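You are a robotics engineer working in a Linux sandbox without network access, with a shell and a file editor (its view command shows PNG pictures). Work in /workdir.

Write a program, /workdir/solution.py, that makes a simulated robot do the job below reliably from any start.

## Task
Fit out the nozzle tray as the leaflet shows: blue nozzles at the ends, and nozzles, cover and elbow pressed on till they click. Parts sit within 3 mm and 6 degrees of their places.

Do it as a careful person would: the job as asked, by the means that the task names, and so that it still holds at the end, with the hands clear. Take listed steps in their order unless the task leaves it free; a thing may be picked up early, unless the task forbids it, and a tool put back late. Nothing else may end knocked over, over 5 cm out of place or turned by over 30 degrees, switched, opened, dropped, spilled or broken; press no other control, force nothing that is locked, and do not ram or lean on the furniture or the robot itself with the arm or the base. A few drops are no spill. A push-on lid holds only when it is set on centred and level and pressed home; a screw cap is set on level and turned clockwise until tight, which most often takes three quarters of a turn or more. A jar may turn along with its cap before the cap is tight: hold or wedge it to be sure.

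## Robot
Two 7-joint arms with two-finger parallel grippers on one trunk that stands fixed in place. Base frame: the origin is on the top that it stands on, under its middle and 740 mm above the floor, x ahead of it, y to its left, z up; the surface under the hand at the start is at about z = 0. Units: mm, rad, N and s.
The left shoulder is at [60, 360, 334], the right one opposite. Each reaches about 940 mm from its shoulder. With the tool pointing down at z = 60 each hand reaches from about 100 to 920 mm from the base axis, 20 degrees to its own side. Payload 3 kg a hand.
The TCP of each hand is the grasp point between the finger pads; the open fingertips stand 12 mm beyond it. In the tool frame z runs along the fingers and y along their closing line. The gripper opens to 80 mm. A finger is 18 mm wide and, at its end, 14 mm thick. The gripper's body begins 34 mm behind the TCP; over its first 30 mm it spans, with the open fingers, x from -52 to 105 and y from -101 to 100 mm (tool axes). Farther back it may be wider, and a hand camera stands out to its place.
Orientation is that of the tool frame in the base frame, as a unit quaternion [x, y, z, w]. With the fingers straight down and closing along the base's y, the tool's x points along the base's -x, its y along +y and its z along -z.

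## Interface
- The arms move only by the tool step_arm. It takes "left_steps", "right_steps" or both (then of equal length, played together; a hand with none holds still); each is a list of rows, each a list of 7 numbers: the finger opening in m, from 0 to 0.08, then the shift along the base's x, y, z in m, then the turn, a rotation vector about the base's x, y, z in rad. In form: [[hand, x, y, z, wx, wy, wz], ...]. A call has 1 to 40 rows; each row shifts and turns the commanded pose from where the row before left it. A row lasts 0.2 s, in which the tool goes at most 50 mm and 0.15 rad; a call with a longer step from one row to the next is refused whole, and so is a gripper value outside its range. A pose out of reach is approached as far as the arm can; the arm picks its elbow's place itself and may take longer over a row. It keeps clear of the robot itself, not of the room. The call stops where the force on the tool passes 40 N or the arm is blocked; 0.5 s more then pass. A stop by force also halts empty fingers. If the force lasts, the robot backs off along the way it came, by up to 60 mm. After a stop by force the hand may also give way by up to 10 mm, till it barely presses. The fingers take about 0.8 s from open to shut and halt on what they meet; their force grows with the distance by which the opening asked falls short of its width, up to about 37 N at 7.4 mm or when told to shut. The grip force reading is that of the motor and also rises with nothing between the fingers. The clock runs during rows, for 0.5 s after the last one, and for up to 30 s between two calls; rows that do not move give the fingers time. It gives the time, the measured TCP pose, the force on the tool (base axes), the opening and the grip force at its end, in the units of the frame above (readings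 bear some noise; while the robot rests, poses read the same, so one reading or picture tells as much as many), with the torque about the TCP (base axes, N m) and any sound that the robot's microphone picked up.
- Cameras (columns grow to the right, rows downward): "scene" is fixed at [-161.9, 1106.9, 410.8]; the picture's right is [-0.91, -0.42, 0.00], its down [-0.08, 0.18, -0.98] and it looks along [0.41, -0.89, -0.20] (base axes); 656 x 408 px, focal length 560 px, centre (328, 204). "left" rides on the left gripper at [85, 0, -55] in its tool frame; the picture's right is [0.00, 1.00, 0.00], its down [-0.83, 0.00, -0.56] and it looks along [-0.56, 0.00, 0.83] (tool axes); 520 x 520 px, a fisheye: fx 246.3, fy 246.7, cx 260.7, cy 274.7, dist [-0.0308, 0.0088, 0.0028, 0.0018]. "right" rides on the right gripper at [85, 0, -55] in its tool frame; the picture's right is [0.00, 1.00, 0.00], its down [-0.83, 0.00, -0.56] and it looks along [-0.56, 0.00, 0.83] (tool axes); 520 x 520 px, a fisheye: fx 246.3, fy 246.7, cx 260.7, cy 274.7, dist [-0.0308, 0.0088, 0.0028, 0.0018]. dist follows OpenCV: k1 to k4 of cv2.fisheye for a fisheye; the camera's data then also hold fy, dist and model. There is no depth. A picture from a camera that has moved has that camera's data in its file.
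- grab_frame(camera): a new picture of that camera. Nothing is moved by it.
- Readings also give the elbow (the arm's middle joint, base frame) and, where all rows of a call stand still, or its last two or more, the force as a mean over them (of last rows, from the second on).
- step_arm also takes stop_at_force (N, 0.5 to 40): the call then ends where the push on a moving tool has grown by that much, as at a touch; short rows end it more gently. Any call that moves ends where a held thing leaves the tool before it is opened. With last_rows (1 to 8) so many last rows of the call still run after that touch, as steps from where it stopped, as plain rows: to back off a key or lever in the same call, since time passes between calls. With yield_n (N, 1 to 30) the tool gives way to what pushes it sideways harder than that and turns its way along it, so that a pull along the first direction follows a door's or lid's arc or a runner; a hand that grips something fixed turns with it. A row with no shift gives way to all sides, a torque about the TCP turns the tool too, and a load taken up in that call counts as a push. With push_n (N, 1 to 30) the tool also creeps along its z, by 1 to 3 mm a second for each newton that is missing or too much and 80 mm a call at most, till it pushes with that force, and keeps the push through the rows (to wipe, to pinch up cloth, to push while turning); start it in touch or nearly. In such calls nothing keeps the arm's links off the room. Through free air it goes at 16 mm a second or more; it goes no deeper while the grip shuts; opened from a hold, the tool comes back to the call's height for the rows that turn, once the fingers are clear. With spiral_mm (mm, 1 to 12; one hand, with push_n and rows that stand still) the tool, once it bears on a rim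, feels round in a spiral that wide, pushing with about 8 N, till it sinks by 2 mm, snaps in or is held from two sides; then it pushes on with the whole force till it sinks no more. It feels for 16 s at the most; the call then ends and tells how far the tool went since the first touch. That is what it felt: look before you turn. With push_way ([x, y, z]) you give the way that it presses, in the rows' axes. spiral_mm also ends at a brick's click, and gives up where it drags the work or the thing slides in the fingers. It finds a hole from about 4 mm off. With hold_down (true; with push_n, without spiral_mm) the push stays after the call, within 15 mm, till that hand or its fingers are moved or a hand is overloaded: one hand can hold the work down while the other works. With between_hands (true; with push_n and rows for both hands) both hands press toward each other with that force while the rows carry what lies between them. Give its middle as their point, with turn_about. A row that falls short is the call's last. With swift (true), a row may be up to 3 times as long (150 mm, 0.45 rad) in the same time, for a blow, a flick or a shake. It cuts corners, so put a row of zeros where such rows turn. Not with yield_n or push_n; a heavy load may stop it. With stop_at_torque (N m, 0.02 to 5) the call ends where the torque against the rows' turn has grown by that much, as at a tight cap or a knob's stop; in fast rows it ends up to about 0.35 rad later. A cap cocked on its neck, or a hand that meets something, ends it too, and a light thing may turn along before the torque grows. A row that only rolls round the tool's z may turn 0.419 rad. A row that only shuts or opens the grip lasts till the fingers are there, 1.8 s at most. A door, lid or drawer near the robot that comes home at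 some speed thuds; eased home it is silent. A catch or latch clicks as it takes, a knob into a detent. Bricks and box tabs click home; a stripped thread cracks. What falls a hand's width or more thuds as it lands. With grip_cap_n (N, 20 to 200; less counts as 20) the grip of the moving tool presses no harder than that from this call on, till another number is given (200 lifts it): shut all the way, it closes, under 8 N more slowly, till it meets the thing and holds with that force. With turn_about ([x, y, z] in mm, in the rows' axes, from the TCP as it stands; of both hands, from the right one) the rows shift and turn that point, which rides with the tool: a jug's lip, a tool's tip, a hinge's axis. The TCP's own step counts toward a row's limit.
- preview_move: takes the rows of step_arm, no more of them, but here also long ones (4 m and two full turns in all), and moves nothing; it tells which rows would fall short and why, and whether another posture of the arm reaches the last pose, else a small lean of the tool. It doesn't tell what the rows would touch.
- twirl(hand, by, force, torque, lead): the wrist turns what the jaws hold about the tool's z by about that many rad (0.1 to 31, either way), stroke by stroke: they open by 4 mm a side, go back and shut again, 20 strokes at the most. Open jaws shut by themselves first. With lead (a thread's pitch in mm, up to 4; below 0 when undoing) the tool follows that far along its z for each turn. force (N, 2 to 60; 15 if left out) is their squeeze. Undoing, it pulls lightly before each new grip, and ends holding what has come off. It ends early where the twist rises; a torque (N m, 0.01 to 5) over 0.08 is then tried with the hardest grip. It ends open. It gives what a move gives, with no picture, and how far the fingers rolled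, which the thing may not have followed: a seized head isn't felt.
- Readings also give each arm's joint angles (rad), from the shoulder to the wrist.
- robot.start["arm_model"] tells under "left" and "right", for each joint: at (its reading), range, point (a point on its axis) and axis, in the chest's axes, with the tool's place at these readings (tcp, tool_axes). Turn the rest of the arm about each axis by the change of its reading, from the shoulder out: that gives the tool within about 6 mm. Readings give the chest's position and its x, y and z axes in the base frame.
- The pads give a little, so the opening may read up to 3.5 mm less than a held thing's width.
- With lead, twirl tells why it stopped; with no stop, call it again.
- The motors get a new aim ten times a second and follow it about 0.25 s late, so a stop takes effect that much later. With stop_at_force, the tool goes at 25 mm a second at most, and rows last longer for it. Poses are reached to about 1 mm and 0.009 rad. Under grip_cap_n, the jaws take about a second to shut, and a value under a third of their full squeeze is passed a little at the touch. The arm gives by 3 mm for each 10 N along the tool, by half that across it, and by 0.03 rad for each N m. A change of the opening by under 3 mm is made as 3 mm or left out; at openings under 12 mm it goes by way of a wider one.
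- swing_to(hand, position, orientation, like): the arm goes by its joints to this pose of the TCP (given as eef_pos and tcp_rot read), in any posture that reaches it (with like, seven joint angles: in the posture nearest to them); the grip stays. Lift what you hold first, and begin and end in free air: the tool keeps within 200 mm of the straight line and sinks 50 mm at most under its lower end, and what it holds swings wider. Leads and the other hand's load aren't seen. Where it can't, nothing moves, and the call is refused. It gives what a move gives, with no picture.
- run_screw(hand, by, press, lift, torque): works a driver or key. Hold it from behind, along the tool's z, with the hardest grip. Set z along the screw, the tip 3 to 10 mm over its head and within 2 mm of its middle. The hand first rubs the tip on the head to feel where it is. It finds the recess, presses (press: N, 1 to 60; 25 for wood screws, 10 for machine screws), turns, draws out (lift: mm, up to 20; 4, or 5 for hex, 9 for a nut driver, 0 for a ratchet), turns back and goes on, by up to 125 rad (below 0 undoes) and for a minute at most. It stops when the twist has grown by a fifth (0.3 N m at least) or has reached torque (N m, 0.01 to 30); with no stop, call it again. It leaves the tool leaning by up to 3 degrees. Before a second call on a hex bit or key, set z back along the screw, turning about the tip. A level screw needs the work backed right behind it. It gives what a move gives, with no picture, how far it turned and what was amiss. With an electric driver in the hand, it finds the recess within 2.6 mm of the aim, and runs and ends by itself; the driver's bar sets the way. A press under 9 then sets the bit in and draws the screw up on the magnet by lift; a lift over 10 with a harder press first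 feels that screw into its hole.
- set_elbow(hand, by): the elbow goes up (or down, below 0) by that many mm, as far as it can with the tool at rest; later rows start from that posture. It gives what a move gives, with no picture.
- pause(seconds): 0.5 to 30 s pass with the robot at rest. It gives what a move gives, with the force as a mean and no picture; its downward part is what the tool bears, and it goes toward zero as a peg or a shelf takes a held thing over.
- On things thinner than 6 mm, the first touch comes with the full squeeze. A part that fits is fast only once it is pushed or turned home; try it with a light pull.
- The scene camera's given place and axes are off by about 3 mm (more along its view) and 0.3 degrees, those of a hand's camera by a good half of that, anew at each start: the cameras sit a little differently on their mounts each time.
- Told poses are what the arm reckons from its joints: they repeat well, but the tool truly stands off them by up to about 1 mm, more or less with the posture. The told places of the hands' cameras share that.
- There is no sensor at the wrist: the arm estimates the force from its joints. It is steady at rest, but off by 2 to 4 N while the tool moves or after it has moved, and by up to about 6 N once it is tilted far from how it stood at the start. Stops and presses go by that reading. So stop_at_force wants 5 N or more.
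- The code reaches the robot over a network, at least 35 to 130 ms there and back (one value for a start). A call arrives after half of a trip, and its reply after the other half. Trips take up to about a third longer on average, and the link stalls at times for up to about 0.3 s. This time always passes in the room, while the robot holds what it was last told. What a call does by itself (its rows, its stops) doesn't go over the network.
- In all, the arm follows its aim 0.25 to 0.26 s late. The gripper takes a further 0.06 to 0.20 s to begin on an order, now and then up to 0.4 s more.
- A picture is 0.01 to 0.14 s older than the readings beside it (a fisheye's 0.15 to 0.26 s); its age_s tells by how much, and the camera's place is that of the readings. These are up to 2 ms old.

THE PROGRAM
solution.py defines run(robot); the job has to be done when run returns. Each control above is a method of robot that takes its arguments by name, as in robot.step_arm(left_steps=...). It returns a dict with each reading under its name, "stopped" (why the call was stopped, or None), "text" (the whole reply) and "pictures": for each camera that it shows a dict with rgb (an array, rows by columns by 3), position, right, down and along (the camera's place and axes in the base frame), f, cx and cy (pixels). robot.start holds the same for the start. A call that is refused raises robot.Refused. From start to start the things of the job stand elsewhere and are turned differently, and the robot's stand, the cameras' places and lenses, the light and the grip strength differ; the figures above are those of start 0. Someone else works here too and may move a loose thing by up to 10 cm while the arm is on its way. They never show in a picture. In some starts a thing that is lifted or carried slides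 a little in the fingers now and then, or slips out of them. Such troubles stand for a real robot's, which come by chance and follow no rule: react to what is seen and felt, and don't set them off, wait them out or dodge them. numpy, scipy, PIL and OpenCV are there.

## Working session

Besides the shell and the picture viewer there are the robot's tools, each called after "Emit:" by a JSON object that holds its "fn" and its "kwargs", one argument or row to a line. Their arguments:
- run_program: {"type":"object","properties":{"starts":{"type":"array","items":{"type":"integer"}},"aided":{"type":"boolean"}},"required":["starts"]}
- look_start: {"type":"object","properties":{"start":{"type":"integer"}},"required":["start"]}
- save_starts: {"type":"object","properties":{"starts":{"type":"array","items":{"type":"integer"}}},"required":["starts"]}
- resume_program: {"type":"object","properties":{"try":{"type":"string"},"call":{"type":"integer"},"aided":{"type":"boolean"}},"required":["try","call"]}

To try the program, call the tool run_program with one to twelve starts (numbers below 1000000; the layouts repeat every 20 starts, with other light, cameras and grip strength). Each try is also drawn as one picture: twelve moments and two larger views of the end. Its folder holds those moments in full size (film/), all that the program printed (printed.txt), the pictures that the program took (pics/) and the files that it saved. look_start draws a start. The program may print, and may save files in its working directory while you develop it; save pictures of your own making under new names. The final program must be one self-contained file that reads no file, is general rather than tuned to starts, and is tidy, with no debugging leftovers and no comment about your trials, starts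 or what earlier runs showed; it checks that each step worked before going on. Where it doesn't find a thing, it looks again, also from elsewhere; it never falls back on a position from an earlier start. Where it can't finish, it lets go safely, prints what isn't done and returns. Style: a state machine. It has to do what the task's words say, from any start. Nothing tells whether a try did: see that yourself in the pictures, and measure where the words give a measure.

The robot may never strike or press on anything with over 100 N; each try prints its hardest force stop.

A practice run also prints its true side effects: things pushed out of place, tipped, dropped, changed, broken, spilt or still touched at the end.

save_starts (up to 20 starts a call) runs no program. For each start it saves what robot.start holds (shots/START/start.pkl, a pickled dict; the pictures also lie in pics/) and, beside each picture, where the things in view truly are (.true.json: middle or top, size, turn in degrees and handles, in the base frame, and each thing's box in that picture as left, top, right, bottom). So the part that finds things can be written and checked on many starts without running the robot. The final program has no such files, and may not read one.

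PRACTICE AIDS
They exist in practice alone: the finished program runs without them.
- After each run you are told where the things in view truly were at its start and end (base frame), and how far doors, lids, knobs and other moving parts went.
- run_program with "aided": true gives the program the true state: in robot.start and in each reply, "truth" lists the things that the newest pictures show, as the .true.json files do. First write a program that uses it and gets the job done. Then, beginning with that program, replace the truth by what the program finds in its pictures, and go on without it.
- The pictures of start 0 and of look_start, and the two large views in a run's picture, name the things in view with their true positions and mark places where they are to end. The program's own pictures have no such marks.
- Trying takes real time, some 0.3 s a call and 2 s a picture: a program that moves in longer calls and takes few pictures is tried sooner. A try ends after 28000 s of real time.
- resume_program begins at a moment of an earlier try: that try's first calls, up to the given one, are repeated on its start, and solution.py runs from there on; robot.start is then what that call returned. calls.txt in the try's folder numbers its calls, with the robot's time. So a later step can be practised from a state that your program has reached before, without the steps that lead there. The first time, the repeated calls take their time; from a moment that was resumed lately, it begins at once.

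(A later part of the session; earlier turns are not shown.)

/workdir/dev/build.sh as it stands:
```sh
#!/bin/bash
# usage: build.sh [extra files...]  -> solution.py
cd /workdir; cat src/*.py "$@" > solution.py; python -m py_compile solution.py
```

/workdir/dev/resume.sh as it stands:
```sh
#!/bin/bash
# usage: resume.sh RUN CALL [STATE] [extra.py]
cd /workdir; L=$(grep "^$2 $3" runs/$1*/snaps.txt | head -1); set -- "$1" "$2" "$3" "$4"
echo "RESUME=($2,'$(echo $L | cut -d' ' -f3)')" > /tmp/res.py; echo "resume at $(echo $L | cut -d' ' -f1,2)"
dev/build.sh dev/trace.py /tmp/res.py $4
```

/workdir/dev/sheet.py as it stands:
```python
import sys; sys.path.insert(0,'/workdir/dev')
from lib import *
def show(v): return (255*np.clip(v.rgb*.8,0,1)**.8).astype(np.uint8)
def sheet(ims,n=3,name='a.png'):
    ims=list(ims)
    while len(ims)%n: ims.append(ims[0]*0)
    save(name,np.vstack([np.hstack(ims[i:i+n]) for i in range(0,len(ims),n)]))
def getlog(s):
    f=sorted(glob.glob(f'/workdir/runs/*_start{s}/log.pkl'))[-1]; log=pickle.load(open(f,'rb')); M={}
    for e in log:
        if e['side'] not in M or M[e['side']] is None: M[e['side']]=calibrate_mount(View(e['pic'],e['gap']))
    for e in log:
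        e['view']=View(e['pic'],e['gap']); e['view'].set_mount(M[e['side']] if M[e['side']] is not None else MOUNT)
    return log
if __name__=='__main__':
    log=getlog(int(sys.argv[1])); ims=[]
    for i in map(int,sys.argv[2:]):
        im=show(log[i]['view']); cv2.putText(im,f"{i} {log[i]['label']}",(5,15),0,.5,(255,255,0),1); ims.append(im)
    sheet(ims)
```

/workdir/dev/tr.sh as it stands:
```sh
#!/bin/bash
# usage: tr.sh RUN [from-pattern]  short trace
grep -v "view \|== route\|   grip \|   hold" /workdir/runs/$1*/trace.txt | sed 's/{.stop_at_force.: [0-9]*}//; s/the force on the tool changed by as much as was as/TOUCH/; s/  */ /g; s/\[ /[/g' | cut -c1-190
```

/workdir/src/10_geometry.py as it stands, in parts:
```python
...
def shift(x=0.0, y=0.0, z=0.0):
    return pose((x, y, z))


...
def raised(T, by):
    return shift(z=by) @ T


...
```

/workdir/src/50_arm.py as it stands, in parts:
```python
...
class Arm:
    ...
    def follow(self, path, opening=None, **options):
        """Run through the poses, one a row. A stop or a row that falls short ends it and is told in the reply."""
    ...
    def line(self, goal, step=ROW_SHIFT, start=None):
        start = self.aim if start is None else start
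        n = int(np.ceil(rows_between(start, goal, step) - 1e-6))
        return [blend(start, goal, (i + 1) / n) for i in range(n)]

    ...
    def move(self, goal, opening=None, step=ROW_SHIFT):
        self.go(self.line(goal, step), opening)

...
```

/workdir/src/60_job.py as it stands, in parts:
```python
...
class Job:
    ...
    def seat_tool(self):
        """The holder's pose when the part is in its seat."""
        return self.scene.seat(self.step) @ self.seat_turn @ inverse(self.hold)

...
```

```bash
cd /workdir && cat src/60_job.py
```

```text
# ---------------------------------------------------------------- the job

HOVER = 42
SURE = 0.64
MOST_TROUBLES = 10
# The way of a plate's lowest corner: along and across the tray, under its rim, and the plate's pitch and roll.
WAYS_IN = {TRAY_LINER: ((-2.5, -3.4, -4, 1.5, 25), (-2.5, -3.4, 5, 1.5, 25), (1.6, -3.4, 5, 1.5, 25), (1.6, -3.4, 14, 1.5, 25),
                        (0, -3.4, 26, 0, 25), (0, -1.4, 26, 0, 13), (0, 0, 25, 0, 0)),
           TRAY_COVER: ((-2.5, -2.5, -4, 1.2, 6), (-2.5, -2.5, 4.5, 1.2, 6), (1.2, 1, 4.5, 1.2, 6), (1.2, 1, 4.5, 0, 0))}
LOOKOUTS = [(320, 0), (320, 250), (320, -250), (320, 480), (320, -480), (460, 130), (460, -130), (460, 400),
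            (460, -400), (140, 0), (160, 220), (160, -220), (160, 560), (160, -560), (360, 680), (360, -680)]


class Job:
    """A state machine: each state is a method that does its work, checks it, and returns the next state."""

    def __init__(self, robot):
        readings = dict(robot.start)
        self.robot, self.scene = robot, Scene()
        self.left, self.right = self.arms = [Arm(robot, side, readings) for side in ("left", "right")]
        self.planner = Planner(self.scene, self.arms)
        self.steps, self.troubles, self.lookouts = list(STEPS), 0, list(LOOKOUTS)
        self.part = self.grip = None
        self.holder = self.hold = self.held_gap = None
        self.seat_turn, self.clicked = None, False

    def run(self):
        state = self.survey
        while state:
            try:
                state = state()
            except (Trouble, self.robot.Refused) as trouble:
                print(f"{self.step.kind.name if self.steps else 'end'}: {trouble}")
                self.troubles += 1
                if state == self.finish:
                    break
                state = self.recover if self.troubles < MOST_TROUBLES else self.finish
        print("Not done: " + ", ".join(step.kind.name for step in self.steps) if self.steps else "The tray is fitted out.")

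    # ---- helpers

    @property
    def step(self):
        return self.steps[0]

    def travel(self, arm, goal, opening=None, alone=True):
        """Take an arm to a pose, turning well in front of the leaflet; if alone, the other arm goes home first."""
        other = self.planner.other(arm)
        if alone and rows_between(other.aim, other.home) > 0.1:
            self.travel(other, other.home, alone=False)
        limit = np.inf
        if self.scene.leaflet is not None:
            foot = min(apply(self.scene.leaflet, (x, 0, 0))[0] for x in (-LEAFLET_WIDTH / 2, LEAFLET_WIDTH / 2))
            limit = foot - (115 if arm is self.holder and self.part.kind.plate else 55)
        arm.travel(goal, opening, limit)

    def holding(self):
        return self.holder is not None and abs(self.holder.gap - self.held_gap) < 0.45 * self.held_gap

    def check_hold(self):
        if not self.holding():
            raise Trouble("it has slipped out of the fingers")

    def close_on(self, arm, width, T):
        """Shut the fingers on the part, which is at pose T, and make this arm its holder."""
        gap = arm.grip(0)
        if not width - 3.5 < gap < width + 2:
            raise Trouble(f"the fingers closed to {gap:.1f} mm, not on {width:.0f} mm")
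        self.holder, self.held_gap, self.hold = arm, gap, inverse(arm.measured) @ T
        self.hold[1, 3] -= apply(self.hold, (0, 0, inverse(self.hold)[2, 3]))[1]

    def let_go(self):
        arm, self.holder = self.holder, None
        arm.grip(arm.gap + RELEASE + 0.7)
        return arm

    def sight(self, view, without=None):
        """A view with all that can hide a thing's edges in it."""
        held = [(self.part.kind.shape, view.tool @ self.hold)] if self.holder and without is not self.part else []
        return view, self.scene.blockers(without) + own_hand(view) + held

    def find_in_hand(self, view):
        """Measure the hold anew, for a part may have slid or turned between the pads."""
        shape, sights = self.part.kind.shape, [self.sight(view, self.part)]
        T = search_edges(shape, view.tool @ self.hold, sights, (0, 0, 1, 0, 0, 0), (1, 1, 1, 1, 3, 1), view.tool)
        if len(self.part.kind.turns) < 3:
            T = search_edges(shape, T, sights, (0, 0, 0, 0, 0, 15), (1, 1, 1, 1, 1, 0.3 if self.part.kind.plate else 2), T)
        fit = fit_edges(shape, T, sights, (1.5, 0.4, 1.5, 0.7, 2, 4) if self.part.kind.plate else (0.1, 0.4, 0.3, 0.5, 0.2, 4), view.tool)
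        if fit.support < 0.3:
            raise Trouble("it is not made out in the hand")
        self.hold = inverse(view.tool) @ fit.T

    def find_base(self, view):
        """Measure anew what the step's part goes on, for the tray has some play."""
        base = self.scene.base(self.step)
        sights = [self.sight(view, base)]
        T = search_edges(base.kind.shape, base.T, sights, (3, 3, 0, 0, 0, 0), (1,) * 6)
        fit = fit_edges(base.kind.shape, T, sights, (2, 2, 0.7, 0.2, 0.2, 1), reaches=(3, 2, 1.5))
        if fit.support < 0.3:
            raise Trouble(f"the {base.kind.name} is not made out")
        base.T = fit.T

    def seat_tool(self):
        """The holder's pose when the part is in its seat."""
        return self.scene.seat(self.step) @ self.seat_turn @ inverse(self.hold)

    def look_over(self, p):
        """Look down on a point with the arm that does it best; None if neither can."""
        choices = [(self.planner.viewing(arm, p, 0, (190, 260)), arm) for arm in self.arms]
        choice, arm = min(choices, key=lambda item: item[0].cost + 0.001 * np.linalg.norm(item[1].shoulder[:2] - p[:2]))
        if choice.pose is not None:
            self.travel(arm, choice.pose, 80)
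            return Plan(arm.look())

    # ---- states: finding

    def survey(self):
        plans = []
        for arm, y in ((self.right, -190), (self.right, -420), (self.left, 40), (self.left, 270)):
            self.travel(arm, pointing_down((370, y, 230), 0), 80)
            plans.append(Plan(arm.look()))
        self.scene.set_up([plan.view for plan in plans])
        while self.scene.kit is None and self.lookouts:
            plans += filter(None, [self.look_over(self.lookouts.pop(0))])
            self.scene.set_up([plan.view for plan in plans])
        if self.scene.kit is None:
            print("The tray is nowhere to be seen.")
            return self.finish
        for plan in plans:
            self.scene.update(plan)
        return self.choose

    def choose(self):
        """Decide on the part for the next step, and on the arm that takes it."""
        if not self.steps:
            return self.finish
        things = [t for t in self.scene.loose if t.kind is self.step.kind]
        choices = [(self.planner.picking(self.step, t), t) for t in things]
        choices = [(grip, t) for grip, t in choices if grip.arm]
        if not choices:
            return self.search
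        self.grip, self.part = min(choices, key=lambda item: (item[1].score < SURE, item[0].cost))
        return self.inspect

    def search(self):
        if not self.lookouts:
            print(f"No {self.step.kind.name} is to be seen within reach.")
            return self.finish
        plan = self.look_over(self.lookouts.pop(0))
        if plan:
            self.scene.update(plan)
        return self.choose

    def inspect(self):
        """Find the part and its neighbours anew from close by, and settle the grip."""
        arm, old = self.grip.arm, self.part
        viewpoint = self.planner.viewing(arm, old.middle, yaw_of(self.grip.tool), (105, 150, 200), old).pose
        if viewpoint is None:
            return self.approach
        self.travel(arm, viewpoint, 50)
        view = arm.look()
        self.scene.loose.remove(old)
        self.scene.update(Plan(view))
        fresh = [t for t in self.scene.loose if t.kind is old.kind and t.view is view and t.score > SURE - 0.04]
        self.part = min(fresh, key=lambda t: np.linalg.norm(t.middle - old.middle), default=old)
        if self.part is old or np.linalg.norm(self.part.middle - old.middle) > 30:
            if old.score < SURE:
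                self.scene.loose = [t for t in self.scene.loose if t.score >= SURE or t.view is not view]
                return self.choose
            self.lookouts = [old.middle] + LOOKOUTS
            raise Trouble("it is not where it was seen")
        self.grip = self.planner.picking(self.step, self.part, variety=min(self.troubles, 4))
        if not self.grip.arm:
            return self.choose
        hemmed_in = self.scene.room(self.grip.tool, self.grip.opening) < 2 or self.grip.cost > LAY_DOWN_COST + 4
        return self.free if hemmed_in and not self.part.upright else self.approach

    # ---- states: taking

    def free(self):
        """Draw a part that lies too close to something else into the open, under the shut fingertips."""
        drag = self.planner.dragging(self.part)
        if drag is None:
            return self.approach
        arm = drag.arm
        self.travel(arm, raised(drag.tool, 12), 0)
        if arm.feel(raised(drag.tool, -4), step=1.5):
            arm.move(raised(arm.aim, -1))
            arm.move(pose(DRAG * drag.way) @ arm.aim, step=3)
        arm.move(raised(arm.aim, 20), step=5)
        self.part.T = pose(0.7 * DRAG * drag.way) @ self.part.T
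        self.troubles += 1
        return self.choose

    def approach(self):
        """Hover over the part, see that it is still there, and correct the grip."""
        arm, part = self.grip.arm, self.part
        self.travel(arm, raised(self.grip.tool, HOVER), self.grip.opening)
        sights = [self.sight(arm.look())]
        T = search_edges(part.kind.shape, part.T, sights, (3, 3, 0, 0, 0, 0), (1,) * 6)
        fit = fit_edges(part.kind.shape, T, sights, (1.5, 1.5, 0.6, 1, 1, 3), reaches=(3, 2, 1.5))
        if fit.support < 0.42:
            raise Trouble("it is not under the hand")
        moved = fit.T @ inverse(part.T)
        tool = pose(apply(moved, self.grip.tool[:3, 3])) @ turn(EZ, heading(moved[:3, 0])) @ pose(R=self.grip.tool[:3, :3])
        self.grip, part.T = self.grip._replace(tool=tool), fit.T
        return self.pick

    def pick(self):
        arm, tool = self.grip.arm, self.grip.tool
        arm.move(raised(tool, HOVER - 8))
        short = arm.feel(tool, step=3)
        if short > 3:
            raise Trouble(f"the fingers met something {short:.0f} mm early")
        if short:
            arm.move(raised(arm.aim, 1.5))
        self.close_on(arm, self.grip.width, self.part.T)
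        self.scene.loose.remove(self.part)
        arm.move(raised(arm.aim, 30), step=10)
        self.check_hold()
        return self.route

    def route(self):
        """The holder fits the part itself, passes it on, or lays it down for a better grip."""
        ways = ((self.planner.fitting(self.step, self.holder, self.hold).cost, self.present),
                (self.planner.taking(self.step, self.holder, self.hold, self.held_gap).cost, self.hand_over),
                (LAY_DOWN_COST + 3, self.lay_down))
        return min(ways, key=lambda way: way[0])[1]

    def hand_over(self):
        giver, kind = self.holder, self.part.kind
        taker = self.planner.other(giver)
        meeting = self.planner.meeting(giver, self.hold)
        grip = self.planner.taking(self.step, giver, self.hold, self.held_gap).pose
        self.travel(giver, upright(meeting))
        giver.move(meeting)
        self.check_hold()
        T = giver.measured @ self.hold
        self.travel(taker, T @ grip @ shift(z=-150), kind.top[1] + 16, alone=False)
        taker.move(T @ grip @ shift(z=-32), step=30)
        view = taker.look()
        sights = [(view, own_hand(view) + [(hand_shape(giver.gap), meeting)])]
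        T = search_edges(kind.shape, T, sights, (6, 2, 5, 0, 15, 0), (1.5, 1, 1.25, 1, 5, 1), meeting)
        fit = fit_edges(kind.shape, T, sights, (2, 1.5, 2, 6, 3, 1.5), meeting)
        self.check_hold()
        if fit.support < 0.35:
            raise Trouble("it is not made out in the other hand")
        taker.move(fit.T @ grip @ shift(z=-20))
        if taker.feel(fit.T @ grip, step=3) > 2:
            raise Trouble("the taking hand met something early")
        self.close_on(taker, kind.top[1], fit.T)
        giver.grip(giver.gap + 12)
        giver.move(giver.aim @ shift(z=-80), step=20)
        self.travel(giver, giver.home, alone=False)
        taker.move(upright(taker.aim))
        self.check_hold()
        return self.route

    def lay_down(self):
        arm = self.holder
        T = self.planner.laying(self.part.kind, arm, self.hold, self.part.T).pose
        if T is None:
            raise Trouble("there is no free place for it")
        tool = T @ inverse(self.hold)
        self.travel(arm, raised(tool, 15))
        self.check_hold()
        arm.feel(raised(tool, -1))
        self.let_go()
        arm.move(raised(arm.aim, 30), step=10)
        self.scene.loose.append(Thing(self.part.kind, T, self.part.view))
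        return self.choose

    # ---- states: fitting

    def present(self):
        """Bring the part over its seat, measuring both on the way down."""
        arm = self.holder
        self.seat_turn = self.planner.fitting(self.step, arm, self.hold).pose
        above = at_height(self.seat_tool(), TRAVEL_HEIGHT)
        aside = pose(-35 * unit(above[:3, 0] * (1, 1, 0))) @ above
        self.travel(arm, aside if arm.reaches(aside) else above)
        for last in (False, True):
            self.check_hold()
            view = arm.look()
            self.find_in_hand(view)
            self.find_base(view)
            if not last:
                goal = raised(self.seat_tool(), self.step.depth + 8)
                level = at_height(goal, arm.aim[2, 3])
                arm.go(arm.line(level) + arm.line(goal, 10, level))
        return self.slip_in if self.part.kind.plate else self.insert

    def slip_in(self):
        """Dip one corner of a plate into the tray, slide it up to the end wall, and lower the rest after it."""
        arm, corner = self.holder, np.array([146, 27, self.part.kind.points[:, 2].min()])
        path, start = [], arm.aim
        for along, aside, sunk, pitch, roll in WAYS_IN[self.part.kind]:
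            tilted = pose(corner) @ turn(EY, pitch) @ turn(EX, -roll) @ pose(-corner)
            goal = self.seat_tool() @ self.hold @ shift(along, aside, self.step.depth - sunk) @ tilted @ inverse(self.hold)
            path += arm.line(goal, 2, start) + [goal]
            start = goal
        arm.go(path)
        return self.insert

    def insert(self):
        arm, tool = self.holder, self.seat_tool()
        if not self.part.kind.plate:
            arm.move(raised(tool, self.step.depth + 4))
        short = arm.feel(raised(tool, -1), step=1.5) - 1
        if short > 2.5 and not self.part.kind.plate:
            arm.follow([arm.aim] * 3, push_n=10, spiral_mm=4)
            short = arm.feel(at_height(arm.aim, tool[2, 3] - 1), step=1.5) - 1
        self.check_hold()
        if short > 2.5:
            raise Trouble(f"it sticks {short:.0f} mm above its seat")
        self.clicked = self.step.clicks and arm.push(24, tool[2, 3] - 3)
        self.part.T = self.scene.seat(self.step) @ self.seat_turn
        self.let_go()
        arm.move(raised(arm.aim, 24), step=6)
        self.grip = self.grip._replace(arm=arm, tool=tool)
        return self.press if self.step.clicks and not self.clicked else self.check

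    def press(self):
        """Press the part home with the shut fingertips."""
        arm = self.grip.arm
        top = apply(self.part.T, (0, 0, self.part.kind.points[:, 2].max()))
        tool = pose(top, self.grip.tool[:3, :3]) @ shift(z=-TIP)
        self.travel(arm, raised(tool, 16), 0)
        arm.feel(raised(tool, -3), step=1.5)
        self.clicked = arm.push(48, tool[2, 3] - 3)
        arm.move(raised(tool, 16))
        return self.check

    def check(self):
        """See that the part sits in its seat."""
        arm, step = self.grip.arm, self.step
        self.travel(arm, at_height(upright(arm.aim), max(100, self.part.T[2, 3] + 60)), 50)
        view = arm.look()
        self.scene.fitted.append(self.part)
        self.find_base(view)
        seat = self.scene.seat(step) @ self.seat_turn
        sights = [self.sight(view, self.part)]
        fit = fit_edges(step.kind.shape, seat, sights, (1, 1, 2, 1, 1, 5), reaches=(4, 3, 2, 1.5))
        off = inverse(seat) @ fit.T
        if fit.support < 0.4 or np.linalg.norm(off[:3, 3]) > 2.5 or np.linalg.norm(rotation_between(seat, fit.T)) > np.radians(6):
            self.scene.fitted.remove(self.part)
            raise Trouble("it does not sit in its seat")
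        self.part.T = fit.T @ inverse(self.seat_turn)
        self.steps.pop(0)
        self.troubles, self.lookouts, self.part = 0, list(LOOKOUTS), None
        return self.choose

    # ---- states: troubles and the end

    def recover(self):
        """Get the hands into free air, then go on with what is still held or look for the part again."""
        if self.holder and not self.holding():
            self.lookouts, self.holder = [self.holder.aim[:3, 3]] + LOOKOUTS, None
        for arm in self.arms:
            if arm is not self.holder and rows_between(arm.aim, arm.home) > 0.1:
                arm.grip(max(arm.opening, arm.gap + RELEASE))
                arm.move(arm.aim @ shift(z=-45), step=10)
        if self.scene.kit is None:
            return self.survey
        if self.holder:
            self.holder.move(raised(self.holder.aim, 30), step=10)
            return self.route
        return self.choose

    def finish(self):
        """Set down what is still held, and take the hands clear."""
        if self.holder and self.holding():
            self.part.T = self.holder.aim @ self.hold
            self.lay_down()
        for arm in self.arms:
            self.travel(arm, arm.home, alone=False)


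def run(robot):
    Job(robot).run()
```

```bash
cd /workdir && cat dev/trace.py dev/views.py
```

```text
# ======== dev tracing
import pickle, time, sys
_LOG=[]; _OUT=open('trace.txt','w'); _TRUTH=[None]; _JOB=[None]
def tp(*a): print(*a,file=_OUT,flush=True)
def _f(T):
    return f"{np.round(T[:3,3],1)} r{np.round(np.degrees(Rotation.from_matrix(T[:3,:3]).as_rotvec()),1)}"
def _wrap_state(name):
    f=getattr(Job,name)
    def g(self):
        t=time.process_time(); tp(f"== {name} [{self.steps[0].kind.name if self.steps else ''}] t={self.left.readings['time_s']} call={_CALLS[0]}")
        _snap(self,name)
        try: r=f(self)
        except Exception as e: tp('   !!',type(e).__name__,e); raise
        finally: _dump()
        if name in('choose','inspect') and self.grip and self.grip.arm and self.part:
            g_=self.grip; tp(f"   part {self.part.middle.round(1)} up={self.part.upright} sc={self.part.score:.2f} grip {g_.arm.side} cost {g_.cost:.1f} w{g_.width} o{g_.opening} at {g_.tool[:3,3].round(1)} yaw {yaw_of(g_.tool):.0f} lean {angle(g_.tool[:3,2],-EZ):.0f} room {self.scene.room(g_.tool,g_.opening):.1f} cpu {time.process_time()-t:.1f}")
        return r
    g.__name__=name; setattr(Job,name,g)
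for _n in 'survey choose search inspect free approach pick route hand_over lay_down present slip_in insert press check recover finish'.split(): _wrap_state(_n)
_CALLS=[0]; _SAVED=[0]
def _dump():
    with open('views.pkl','ab') as f:
        while _LOG: pickle.dump(_LOG.pop(0),f)
_take=Arm.take
def take(self,reply):
    v=_take(self,reply); v.index=_SAVED[0]; _SAVED[0]+=1; j=_JOB[0]
    _LOG.append(dict(side=self.side,pic=reply['pictures'][self.side],gap=self.gap,mount=self.mount,truth=reply.get('truth'),label=sys._getframe(2).f_code.co_name,
        hold=None if not j or j.holder is None else j.hold.copy(),part=None if not j or not j.part else (j.part.kind.name,j.part.T.copy()),
        kit=j and j.scene.kit,leaflet=j and j.scene.leaflet,tray=j and j.scene.tray and j.scene.tray.T,loose=j and [(t.kind.name,t.T,t.score) for t in j.scene.loose],fitted=j and [(t.kind.name,t.T) for t in j.scene.fitted]))
    _TRUTH[0]=reply.get('truth'); tp(f"   view {v.index} {self.side} {_LOG[-1]['label']} tool {v.tool[:3,3].round(1)} aimerr {(v.tool-self.aim)[:3,3].round(1) if hasattr(self,'aim') else ''}")
    return v
Arm.take=take
_fit=fit_edges
_NM={id(NOZZLE):'drip',id(CONE):'cone',id(ELBOW):'elbow',id(LINER):'liner',id(COVER):'cover',id(EMPTY_TRAY.shape):'nozzle tray'}
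def fit_edges(shape,T,*a,**k):
    r=_fit(shape,T,*a,**k); who=sys._getframe(1).f_code.co_name
    if who not in('find_things','calibrate_mount'):
        s=''
        if _TRUTH[0] and id(shape) in _NM:
            P=shape.surface(10); c=apply(r.T,(P.min(0)+P.max(0))/2); c=c if shape is not ELBOW else apply(r.T,(10,0,6))
            ts=[t for t in _TRUTH[0] if _NM[id(shape)] in t['name']]
            if ts:
                t=min(ts,key=lambda t:np.linalg.norm(c-t['centre'])); s=f" ERR {(c-t['centre']).round(1)} tilt {angle(r.T[:3,2],EZ):.1f}/{t['tilt']} yaw {heading(r.T[:3,0]):.1f}/{t['yaw']}"
        tp(f"   fit {who} {_NM.get(id(shape))} sup {r.support:.2f} at {r.T[:3,3].round(1)} d {(r.T-T)[:3,3].round(1)}{s}")
    return r
_fih=Job.find_in_hand
def find_in_hand(self,view):
    old=self.hold; _fih(self,view); d=self.hold@inverse(old); tp('   hold',self.hold[:3,3].round(1),'change',(self.hold-old)[:3,3].round(1),np.degrees(rotation_between(old,self.hold)).round(1))
Job.find_in_hand=find_in_hand
_follow=Arm.follow
def follow(self,path,opening=None,**o):
    r=_follow(self,path,opening,**o); who=sys._getframe(1).f_code.co_name
    if who!='go' or r['halted'] or r.get('heard'):
        tp(f"   {who} {self.side} {o or ''} at {self.measured[:3,3].round(1)} goal {path[-1][:3,3].round(1)} F {r[self.side+'_ft_force']} gap {self.gap} {r.get('heard') or ''} {(r['halted'] or '').split('hand): ')[-1][:50]}", [l for l in r['text'].splitlines() if 'first touch' in l] if 'spiral_mm' in o else '')
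    return r
Arm.follow=follow
class _Counting:
    def __init__(s,r): s.r=r; s.start=r.start; s.Refused=r.Refused
    def __getattr__(s,n):
        _CALLS[0]+=1; return getattr(s.r,n)
import io,base64,types
_FIXED=list(PARTS)+[EMPTY_TRAY]+list(STEPS)
class _P(pickle.Pickler):
    def persistent_id(s,o):
        for i,x in enumerate(_FIXED):
            if o is x: return str(i)
        if isinstance(o,_Counting): return 'robot'
        if isinstance(o,dict) and 'rgb' in o: return 'none'
        if isinstance(o,np.ndarray) and o.size>100000: return 'none'
        if isinstance(o,type) and globals().get(o.__name__) is o and o.__module__==__name__: return 'c'+o.__name__
def _snap(j,name):
    b=io.BytesIO(); _P(b).dump((name,j,_SAVED[0]))
    with open('snaps.txt','a') as f: print(_CALLS[0],name,base64.b64encode(b.getvalue()).decode(),file=f)
RESUME=None
def run(robot):
    global MOST_TROUBLES; MOST_TROUBLES=DEV_TROUBLES
    np.set_printoptions(suppress=True); r=_Counting(robot)
    if RESUME:
        class U(pickle.Unpickler):
            def persistent_load(s,i): return r if i=='robot' else None if i=='none' else globals()[i[1:]] if i[0]=='c' else _FIXED[int(i)]
        name,j,_SAVED[0]=U(io.BytesIO(base64.b64decode(RESUME[1]))).load(); _CALLS[0]=RESUME[0]; _SAVED[0]=0
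        for k,v in vars(Job(r) if 0 else j).items(): pass
        _JOB[0]=j; first=getattr(j,name)
        if 'experiment' in globals(): experiment(j); _dump(); return
        real=j.survey; j.survey=lambda:(j.__dict__.pop('survey'),first)[1]
    else: j=Job(r)
    _JOB[0]=j; j.run(); _dump()
DEV_TROUBLES=5
from sheet import *
def getviews(run):
    f=open(glob.glob(f'/workdir/runs/{run}*/views.pkl')[-1],'rb'); L=[]
    while True:
        try: e=pickle.load(f)
        except EOFError: return L
        L.append(e)
def mk(e):
    v=View(e['pic'],e['gap'])
    if e['mount'] is not None: v.set_mount(e['mount'])
    return v
def rect(v,T,w,h,s,gam=.5):
    a,b=np.meshgrid((np.arange(int(w*s))-w*s/2)/s,-(np.arange(int(h*s))-h*s/2)/s)
    P=apply(T,np.stack([a,b,0*a],-1)); return (255*np.clip(v.sample(v.project(P))*.8,0,1)**gam).astype(np.uint8)
KINDS={k.name:k for k in PARTS}
def overlay(e,v=None):
    v=v or mk(e); im=cv2.resize(show(v),None,fx=2,fy=2,interpolation=cv2.INTER_CUBIC)
    def dr(shape,T,c):
        P,_=visible_outline(shape,T,v)
        for u in v.project(apply(T,P)): cv2.circle(im,tuple(int(round(2*a+.5)) for a in u),0,c,-1)
    for n,T,_ in e['loose'] or []: dr(KINDS[n].shape,T,(0,255,0))
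    if e['hold'] is not None: dr(KINDS[e['part'][0]].shape,v.tool@e['hold'],(255,0,255))
    return im
if __name__=='__main__':
    L=getviews(sys.argv[1]); ims=[]
    for i in map(int,sys.argv[2:]):
        im=show(mk(L[i])); cv2.putText(im,f"{i} {L[i]['side']} {L[i]['label']}",(5,15),0,.5,(255,255,0),1); ims.append(im[:440])
    sheet(ims,min(3,len(ims)))
```

```bash
cd /workdir && ls runs | tail -5 && dev/tr.sh 021_ | tail -90
```

```text
017_start23
018_start23
019_start23
020_start23
021_start23
== survey [liner] t=0.0 call=0
 fit find_kit None sup 0.43 at [250.8 -110.2 0. ] d [-0.2 0.8 0. ]
== choose [liner] t=15.4 call=10
 part [440.9 78.9 20.4] up=True sc=0.87 grip left cost 0.4 w13.6 o25.6 at [440.9 78.9 37.8] yaw 0 lean 0 room 3.9 cpu 0.1
== inspect [liner] t=15.4 call=10
 part [440.9 79.5 22. ] up=True sc=0.94 grip left cost 0.4 w13.6 o25.6 at [440.8 79.5 39.5] yaw -0 lean 0 room 4.0 cpu 1.2
== approach [liner] t=35.2 call=12
 fit approach liner sup 0.97 at [441. 79.4 23.6] d [0.2 -0.1 0.1] ERR [1. -0.6 -0.4] tilt 0.0/0 yaw 90.0/-90.0
== pick [liner] t=38.1 call=14
 feel left at [441.9 79.9 40.8] goal [441.1 79.4 39.6] F [1.7, -0.9, 1.2] gap 26.0 
== present [liner] t=45.0 call=18
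 fit find_in_hand liner sup 0.82 at [216.5 -110.9 105.3] d [0.1 -0.1 -0. ] ERR [0.5 -0.8 -0.7] tilt 0.5/0 yaw -89.5/91.0
 fit find_base nozzle tray sup 0.89 at [250.9 -110.6 -0.8] d [0.2 -0.3 -0.8] ERR [0.9 -0.5 -0.8] tilt 0.1/0 yaw -90.0/-90.0
 fit find_in_hand liner sup 0.88 at [251.1 -111.4 69.9] d [-0. 0.1 -0. ] ERR [1.1 -0.3 -0.1] tilt 0.4/0 yaw -90.0/90.0
 fit find_base nozzle tray sup 0.80 at [250.7 -110.7 -0.9] d [-0.2 -0.1 -0.1] ERR [0.6 -0.6 -0.9] tilt 0.2/0 yaw -90.0/-90.0
== slip_in [liner] t=53.3 call=22
== insert [liner] t=63.6 call=24
 feel left at [249.7 -111.6 50.9] goal [249.6 -110.7 49.3] F [0.3, 0.4, 1.8] gap 12.7 
== check [liner] t=68.0 call=27
 fit find_base nozzle tray sup 0.76 at [250.6 -111.6 -0.8] d [-0.1 -0.9 0.2] ERR [0.4 -0.5 -0.8] tilt 0.3/0 yaw -90.1/-90.0
 fit check liner sup 0.97 at [251. -111.8 33.7] d [0.5 -0.3 0.4] ERR [1. -0.7 -0.3] tilt 0.3/0 yaw -90.0/90.0
== choose [white nozzle] t=69.6 call=29
 part [340. 112.3 28.4] up=True sc=0.84 grip right cost 0.0 w16 o28 at [340. 112.4 44.6] yaw 105 lean 0 room 6.0 cpu 3.8
== inspect [white nozzle] t=69.6 call=29
 part [341.5 113.4 28.4] up=True sc=0.81 grip right cost 0.0 w16 o28 at [341.5 113.5 44.6] yaw 105 lean 0 room 5.8 cpu 1.7
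== approach [white nozzle] t=86.1 call=32
 fit approach drip sup 0.96 at [340.7 113.3 24.6] d [0.2 -0.2 0. ] ERR [0.7 1.2 -0.4] tilt 0.8/0 yaw 0.1/-90.0
== pick [white nozzle] t=89.5 call=34
 feel right at [340.1 114.1 45. ] goal [340.8 113.4 44.6] F [-0.2, -1.4, 0.8] gap 28.1 
== present [white nozzle] t=96.4 call=38
 fit find_in_hand drip sup 0.52 at [220.3 -14.1 102. ] d [0. 0.1 -0.1] ERR [1.4 0.9 -1. ] tilt 0.6/1 yaw 45.4/-45.0
 fit find_base liner sup 0.96 at [250.9 -109.4 33.9] d [-0. 0.4 0.2] ERR [1. 1.7 -0.1] tilt 0.3/0 yaw -89.7/90.0
 fit find_in_hand drip sup 0.66 at [250. -29.6 53.6] d [0. 0.1 0. ] ERR [1. 1.4 -0.4] tilt 0.5/1 yaw 45.5/-45.0
 fit find_base liner sup 0.85 at [250.9 -109.9 34.3] d [0.9 0.5 0.4] ERR [0.9 1.1 0.3] tilt 0.3/0 yaw -89.6/90.0
== insert [white nozzle] t=101.4 call=42
 feel right at [249.3 -29. 59.7] goal [249.3 -29.4 53.4] F [1.7, -0.9, 0.8] gap 14.8 TOUCH 
 insert right {'push_n': 10, 'spiral_mm': 4} at [247.8 -26.3 54.9] goal [249.3 -29.4 59.7] F [-1.4, -2.7, 7.3] gap 14.6 ['the right tool went since the first touch: [-1.6, 2.9, -4.9]']
 feel right at [247.8 -26.3 54.9] goal [247.8 -26.3 53.4] F [-0.2, -4.0, 9.8] gap 14.6 
 push right at [247.8 -26.3 54.8] goal [247.8 -26.3 51.4] F [-0.9, -5.8, 15.6] gap 14.6 
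 push right at [247.9 -26.3 53.3] goal [247.8 -26.3 49.4] F [-0.7, -6.4, 16.7] gap 14.6 snap 
 push right at [247.9 -26.4 53.3] goal [247.8 -26.3 53.8] F [0.8, -2.5, 4.2] gap 14.6 
== check [white nozzle] t=129.7 call=51
 fit find_base liner sup 0.92 at [251.3 -108.6 34. ] d [-0.6 0.3 -0.3] ERR [1.3 1.5 0. ] tilt 0.4/0 yaw -89.5/90.0
 fit check drip sup 0.79 at [249.8 -27.8 34.6] d [-0.8 0.8 1. ] ERR [0.8 1.3 -0.4] tilt 0.5/4 yaw 45.5/-52.0
== choose [white nozzle] t=131.1 call=53
 part [339.9 -21.1 28.4] up=True sc=0.87 grip right cost 0.0 w16 o28 at [339.9 -21.1 44.7] yaw 90 lean 0 room 5.9 cpu 2.9
== inspect [white nozzle] t=131.1 call=53
 part [341. -18.7 28. ] up=True sc=0.81 grip right cost 0.0 w16 o28 at [340.9 -18.7 44.3] yaw 90 lean 0 room 6.0 cpu 2.1
== approach [white nozzle] t=137.2 call=55
 fit approach drip sup 0.97 at [340.7 -19.1 24.3] d [-0.3 -0.4 0. ] ERR [0.7 0.9 -0.7] tilt 0.4/0 yaw 0.1/-90.0
== pick [white nozzle] t=141.1 call=57
 feel right at [341.1 -19.2 43.1] goal [340.7 -19. 44.3] F [1.0, -1.5, 1.5] gap 27.6 
== present [white nozzle] t=148.1 call=61
 fit find_in_hand drip sup 0.50 at [221.2 -54.5 102.4] d [0.3 0.4 -0.4] ERR [1.2 0.5 -0.6] tilt 0.2/1 yaw 60.3/-30.0
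 fit find_base liner sup 0.98 at [250.9 -108.7 34. ] d [-0.4 -0.2 0. ] ERR [0.9 1.3 0. ] tilt 0.4/0 yaw -89.7/90.0
 fit find_in_hand drip sup 0.57 at [251. -72.5 52.1] d [0. 0. -0.] ERR [1. 1.6 0.1] tilt 0.2/0 yaw 60.2/-30.0
 fit find_base liner sup 0.89 at [251. -108.9 34.3] d [0.1 -0.2 0.3] ERR [1.1 1.1 0.3] tilt 0.4/0 yaw -89.6/90.0
== insert [white nozzle] t=153.6 call=65
 feel right at [250.6 -72.9 57.9] goal [250.6 -73.2 51.6] F [0.4, -0.9, -1.5] gap 15.0 TOUCH 
 insert right {'push_n': 10, 'spiral_mm': 4} at [250.3 -74.8 56.1] goal [250.6 -73.2 57.9] F [1.2, -1.4, 1.1] gap 15.0 it sank and bears again, or is held from two sides ['the right tool wen
 feel right at [250.2 -74.8 56.1] goal [250.3 -74.8 51.6] F [0.9, -1.5, 1.6] gap 15.0 TOUCH 
 !! Trouble it sticks 4 mm above its seat
== recover [white nozzle] t=165.2 call=69
== present [white nozzle] t=166.6 call=70
 fit find_in_hand drip sup 0.19 at [223.4 -57.1 103.3] d [-0.1 -0.3 -0.2] ERR [-2.6 2.9 -1.7] tilt 0.1/24 yaw 60.5/-30.0
 !! Trouble it is not made out in the hand
== recover [white nozzle] t=168.1 call=72
== present [white nozzle] t=169.7 call=73
 fit find_in_hand drip sup 0.38 at [219.8 -56. 103.8] d [-0.2 -0.3 0.1] ERR [-2.2 3. -1.2] tilt 0.5/24 yaw 60.4/-30.0
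 fit find_base liner sup 0.36 at [249.1 -105.3 34.3] d [0.1 0.6 0.1] ERR [0.2 -12.2 -2.7] tilt 0.4/1 yaw -89.5/90.0
 fit find_in_hand drip sup 0.38 at [248. -69.1 53. ] d [-0.1 -0.3 -0.1] ERR [-2.9 2.9 -2. ] tilt 0.8/24 yaw 60.4/-30.0
 fit find_base liner sup 0.27 at [247.4 -105.1 34.4] d [-0.7 0.2 0.1] ERR [-1.6 -12.1 -2.6] tilt 0.4/1 yaw -89.7/90.0
 !! Trouble the liner is not made out
== recover [white nozzle] t=173.3 call=77
== present [white nozzle] t=175.1 call=78
 fit find_in_hand drip sup 0.39 at [218.4 -51.7 101.5] d [0. 0.1 -0. ] ERR [-2.6 3.3 -2.5] tilt 0.7/24 yaw 60.4/-30.0
 fit find_base liner sup 0.38 at [249.3 -105.3 34.4] d [0.1 -0. 0. ] ERR [0.3 -12.2 -2.6] tilt 0.4/1 yaw -89.7/90.0
 fit find_in_hand drip sup 0.35 at [248.7 -69.4 55.3] d [-0.1 -0.2 -0.1] ERR [-2.2 2.6 -1.7] tilt 0.5/24 yaw 60.4/-30.0
 fit find_base liner sup 0.28 at [248.5 -105.3 34.4] d [0.2 0. -0. ] ERR [-0.5 -12.2 -2.6] tilt 0.4/1 yaw -89.4/90.0
 !! Trouble the liner is not made out
== recover [white nozzle] t=178.9 call=82
== present [white nozzle] t=180.7 call=83
 fit find_in_hand drip sup 0.36 at [218.4 -52.2 101.9] d [0.1 0.1 0.1] ERR [-2.6 2.8 -3.1] tilt 0.4/24 yaw 60.1/-31.0
 fit find_base liner sup 0.35 at [249.2 -105.2 34.3] d [-0. -0.9 -0. ] ERR [0.3 -12.2 -2.7] tilt 0.4/1 yaw -89.7/90.0
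 fit find_in_hand drip sup 0.32 at [248.6 -69.1 55.8] d [-0.1 -0.2 0. ] ERR [-2.4 2.9 -2.2] tilt 0.7/24 yaw 60.3/-30.0
 fit find_base liner sup 0.27 at [247.7 -102.6 34.1] d [-0.6 -0.4 -0.2] ERR [-1.3 -9.6 -2.9] tilt 0.4/1 yaw -89.2/90.0
 !! Trouble the liner is not made out
== finish [white nozzle] t=184.4 call=87
== lay_down [white nozzle] t=184.4 call=87
 feel right at [420.4 31.1 43.1] goal [420.4 30.5 42.5] F [0.8, -1.2, 0.4] gap 15.1 
```

```bash
cd /workdir && cat > dev/e1.py <<'EOF'

def tru(r, *names, near=None):
    out=[]
    for n in names:
        ts=[t for t in r.get('truth') or [] if n in t['name']]
        if ts:
            t=min(ts,key=lambda t:np.linalg.norm(np.array(t['centre'])-near)); out.append(f"{n} {t['centre']} t{t['tilt']} y{t['yaw']}")
    return ' | '.join(out)
def experiment(j):
    arm,tool=j.holder,j.seat_tool()
    print('seat tool',tool[:3,3].round(1))
    arm.move(raised(tool,16)); arm.move(raised(tool,10),step=2)
    for h in (9,8,7,6,5,4,3,2,1,0,-1,-2,-3,-4,-5,-6):
        r=arm.follow([raised(tool,h)]*2)
        print(h,(arm.measured-tool)[:3,3].round(1),r[arm.side+'_ft_force'],r[arm.side+'_ft_torque'],r.get('heard') or '',r['halted'] or '',tru(r,'drip','nozzle tray',near=tool[:3,3]))
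        if r.get('heard') or r[arm.side+'_ft_force'][2]>28: break
EOF
dev/resume.sh 021_ 65 insert dev/e1.py; head -3 runs/021_start23/calls.txt; sed -n 62,70p runs/021_start23/calls.txt | cut -c1-200; python - <<'EOF'
import json
print(open('/workdir/shots/23/'+[f for f in __import__('os').listdir('/workdir/shots/23') if 'pics' in f][0]+'/000_scene.true.json').read()[:1500])
EOF
```

```text
resume at 65 insert
1 2.8 s step_arm
2 4.8 s step_arm
3 5.0 s grab_frame
62 151.2 s step_arm
63 151.3 s grab_frame
64 153.6 s step_arm
65 153.7 s grab_frame
66 154.9 s step_arm
67 157.4 s step_arm
68 163.9 s step_arm
69 165.2 s step_arm
70 166.6 s step_arm
{"time_s": 0.0, "things": [{"name": "tray liner", "centre": [440.0, 80.0, 30.0], "size": [292.0, 54.0, 20.0], "yaw": -90.0, "tilt": 0, "foot_top_z": [20.0, 40.0], "box": [279, 209, 347, 256]}, {"name": "splash cone", "centre": [330.0, -259.0, 23.0], "size": [28.0, 28.0, 22.0], "yaw": -105.0, "tilt": 0, "foot_top_z": [12.0, 34.0], "box": [294, 299, 314, 318]}, {"name": "white drip nozzle", "centre": [367.0, 232.0, 20.0], "size": [16.0, 16.0, 30.0], "yaw": -21.0, "tilt": 90, "foot_top_z": [9.0, 31.0], "box": [255, 209, 263, 218]}, {"name": "white drip nozzle", "centre": [340.0, 112.0, 28.0], "size": [16.0, 16.0, 30.0], "yaw": -90.0, "tilt": 0, "foot_top_z": [13.0, 43.0], "box": [253, 219, 261, 230]}, {"name": "blue drip nozzle", "centre": [340.0, 156.0, 28.0], "size": [16.0, 16.0, 30.0], "yaw": -90.0, "tilt": 0, "foot_top_z": [13.0, 43.0], "box": [249, 213, 257, 223]}, {"name": "white drip nozzle", "centre": [367.0, 69.0, 20.0], "size": [16.0, 16.0, 30.0], "yaw": 160.0, "tilt": 90, "foot_top_z": [10.0, 30.0], "box": [271, 232, 280, 242]}, {"name": "white drip nozzle", "centre": [340.0, -20.0, 28.0], "size": [16.0, 16.0, 30.0], "yaw":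 -90.0, "tilt": 0, "foot_top_z": [13.0, 43.0], "box": [267, 239, 277, 251]}, {"name": "blue drip nozzle", "centre": [340.0, 24.0, 28.0], "size": [16.0, 16.0, 30.0], "yaw": -90.0, "tilt": 0, "foot_top_z": [13.0, 43.0], "box": [262, 232, 271, 243]}, {"name": "tray cover", "centre": [468.0, -248.0, 25.0], "size": [300.0, 62.0, 25.0], "yaw": -87.0, "til
```

Emit:
{"fn": "resume_program", "kwargs": {
  "try": "021_start23",
  "call": 65,
  "aided": true
}}

```text
start 23: the program ran to its end; ended at 169 s after 14 calls; force stops 0; side effects: wt nozzle4 is still touched; picture: runs/022_start23/film.png
truly, at the start (base frame, mm): tray liner middle [440.0, 80.0, 30.0], turned -90.0 degrees; splash cone middle [330.0, -259.0, 23.0], turned -105.0 degrees; white drip nozzle middle [367.0, 232.0, 20.0], turned -21.0 degrees; white drip nozzle middle [340.0, 112.0, 28.0], turned -90.0 degrees; blue drip nozzle middle [340.0, 156.0, 28.0], turned -90.0 degrees; white drip nozzle middle [367.0, 69.0, 20.0], turned 160.0 degrees; white drip nozzle middle [340.0, -20.0, 28.0], turned -90.0 degrees; blue drip nozzle middle [340.0, 24.0, 28.0], turned -90.0 degrees; tray cover middle [468.0, -248.0, 25.0], turned -87.0 degrees; feed elbow middle [390.0, -420.0, 20.0], turned -85.0 degrees; tray leaflet middle [623.0, -105.0, 133.0], turned -89.0 degrees; tray kit board middle [335.0, -110.0, 16.0], turned -90.0 degrees
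truly, at the end (base frame, mm): tray liner middle [250.0, -110.0, 40.0], turned 90.0 degrees; splash cone middle [330.0, -259.0, 23.0], turned -105.0 degrees; white drip nozzle middle [367.0, 232.0, 20.0], turned -21.0 degrees; white drip nozzle middle [250.0, -29.0, 38.0], turned -52.0 degrees; blue drip nozzle middle [340.0, 156.0, 28.0], turned -90.0 degrees; white drip nozzle middle [367.0, 69.0, 20.0], turned 160.0 degrees; white drip nozzle middle [250.0, -73.0, 38.0], turned -29.0 degrees; blue drip nozzle middle [340.0, 24.0, 28.0], turned -90.0 degrees; tray cover middle [468.0, -248.0, 25.0], turned -87.0 degrees; feed elbow middle [390.0, -420.0, 20.0], turned -85.0 degrees; nozzle tray middle [250.0, -109.0, 35.0], turned -90.0 degrees; tray kit board middle [335.0, -110.0, 16.0], turned -90.0 degrees; tray leaflet middle [623.0, -105.0, 133.0], turned -89.0 degrees
seat tool [250.6 -73.2  52.6]
9 [-0.2  0.1  8.6] [-0.5, -1.0, 4.0] [0.03, 0.02, -0.27]   drip [250.0, -74.0, 46.0] t0 y-30.0 | nozzle tray [250.0, -110.0, 35.0] t0 y-90.0
8 [-0.2  0.1  8.1] [-1.0, -1.5, 4.1] [-0.03, 0.03, -0.33]   drip [250.0, -74.0, 45.0] t0 y-29.0 | nozzle tray [250.0, -110.0, 35.0] t0 y-90.0
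7 [-0.1  0.2  7.5] [-1.1, -1.5, 6.1] [-0.03, 0.03, -0.32]   drip [250.0, -74.0, 45.0] t0 y-29.0 | nozzle tray [250.0, -110.0, 35.0] t0 y-90.0
6 [0.  0.3 6.2] [-1.1, -1.6, 5.6] [-0.09, 0.1, -0.39]   drip [250.0, -74.0, 43.0] t0 y-29.0 | nozzle tray [250.0, -110.0, 35.0] t0 y-90.0
5 [0.  0.3 6.1] [-1.3, -1.9, 6.7] [-0.09, 0.11, -0.39]   drip [250.0, -74.0, 43.0] t0 y-29.0 | nozzle tray [250.0, -110.0, 35.0] t0 y-90.0
4 [-0.1  0.2  5.3] [-1.6, -2.7, 9.9] [-0.13, 0.13, -0.37]   drip [250.0, -74.0, 43.0] t0 y-29.0 | nozzle tray [250.0, -110.0, 35.0] t0 y-90.0
3 [0.  0.3 4.7] [-1.7, -3.5, 11.6] [-0.1, 0.11, -0.38]   drip [250.0, -74.0, 42.0] t0 y-29.0 | nozzle tray [250.0, -110.0, 35.0] t0 y-90.0
2 [0.  0.4 4.6] [-2.1, -3.9, 13.4] [-0.13, 0.12, -0.38]   drip [250.0, -74.0, 42.0] t0 y-29.0 | nozzle tray [250.0, -110.0, 35.0] t0 y-90.0
1 [0.2 0.5 3.9] [-2.0, -4.5, 15.2] [-0.14, 0.13, -0.35]   drip [250.0, -74.0, 41.0] t0 y-29.0 | nozzle tray [250.0, -110.0, 35.0] t0 y-90.0
0 [0.2 0.6 3.8] [-2.2, -4.9, 16.7] [-0.16, 0.13, -0.35]   drip [250.0, -73.0, 41.0] t0 y-29.0 | nozzle tray [250.0, -109.0, 35.0] t0 y-90.0
-1 [0.4 0.6 2.3] [-1.4, -4.4, 15.3] [-0.19, 0.15, -0.33]   drip [250.0, -73.0, 40.0] t0 y-29.0 | nozzle tray [250.0, -109.0, 35.0] t0 y-90.0
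-2 [0.  0.7 0.9] [-1.5, -4.4, 15.0] [-0.15, 0.19, -0.32] snap  drip [250.0, -73.0, 38.0] t0 y-29.0 | nozzle tray [250.0, -109.0, 35.0] t0 y-90.0
```

```bash
cd /workdir && cat > dev/e0.py <<'EOF'

def tru(r, *names, near=None):
    out=[]
    for n in names:
        ts=[t for t in r.get('truth') or [] if n in t['name']]
        if ts:
            t=min(ts,key=lambda t:np.linalg.norm(np.array(t['centre'])-near)); out.append(f"{n[:5]} {[int(c) for c in t['centre']]} t{t['tilt']} y{t['yaw']:.0f}")
    return ' '.join(out)
EOF
cat dev/e0.py > dev/e1.py; cat >> dev/e1.py <<'EOF'
def experiment(j):
    arm,tool0=j.holder,j.seat_tool()
    for off,last in (((3.5,0),False),((0,3.2),False),((2.3,0),True)):
        tool=tool0@shift(*off)
        print('offset',off,(tool-tool0)[:3,3].round(1))
        arm.move(raised(tool,16))
        for h in (12,10,8,6,4,2,0,-2,-4,-6):
            r=arm.follow(arm.line(raised(tool,h),1))
            d=(arm.measured-tool0)[:3,3]
            print(h,d.round(1),r[arm.side+'_ft_force'],r.get('heard') or '',r['halted'] or '',tru(r,'drip','nozzle tray','liner',near=tool[:3,3]))
            if r.get('heard') or r[arm.side+'_ft_force'][2]>(26 if last else 18) or (not last and d[2]<6.5): break
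EOF
dev/resume.sh 021_ 65 insert dev/e1.py
```

```text
resume at 65 insert
```

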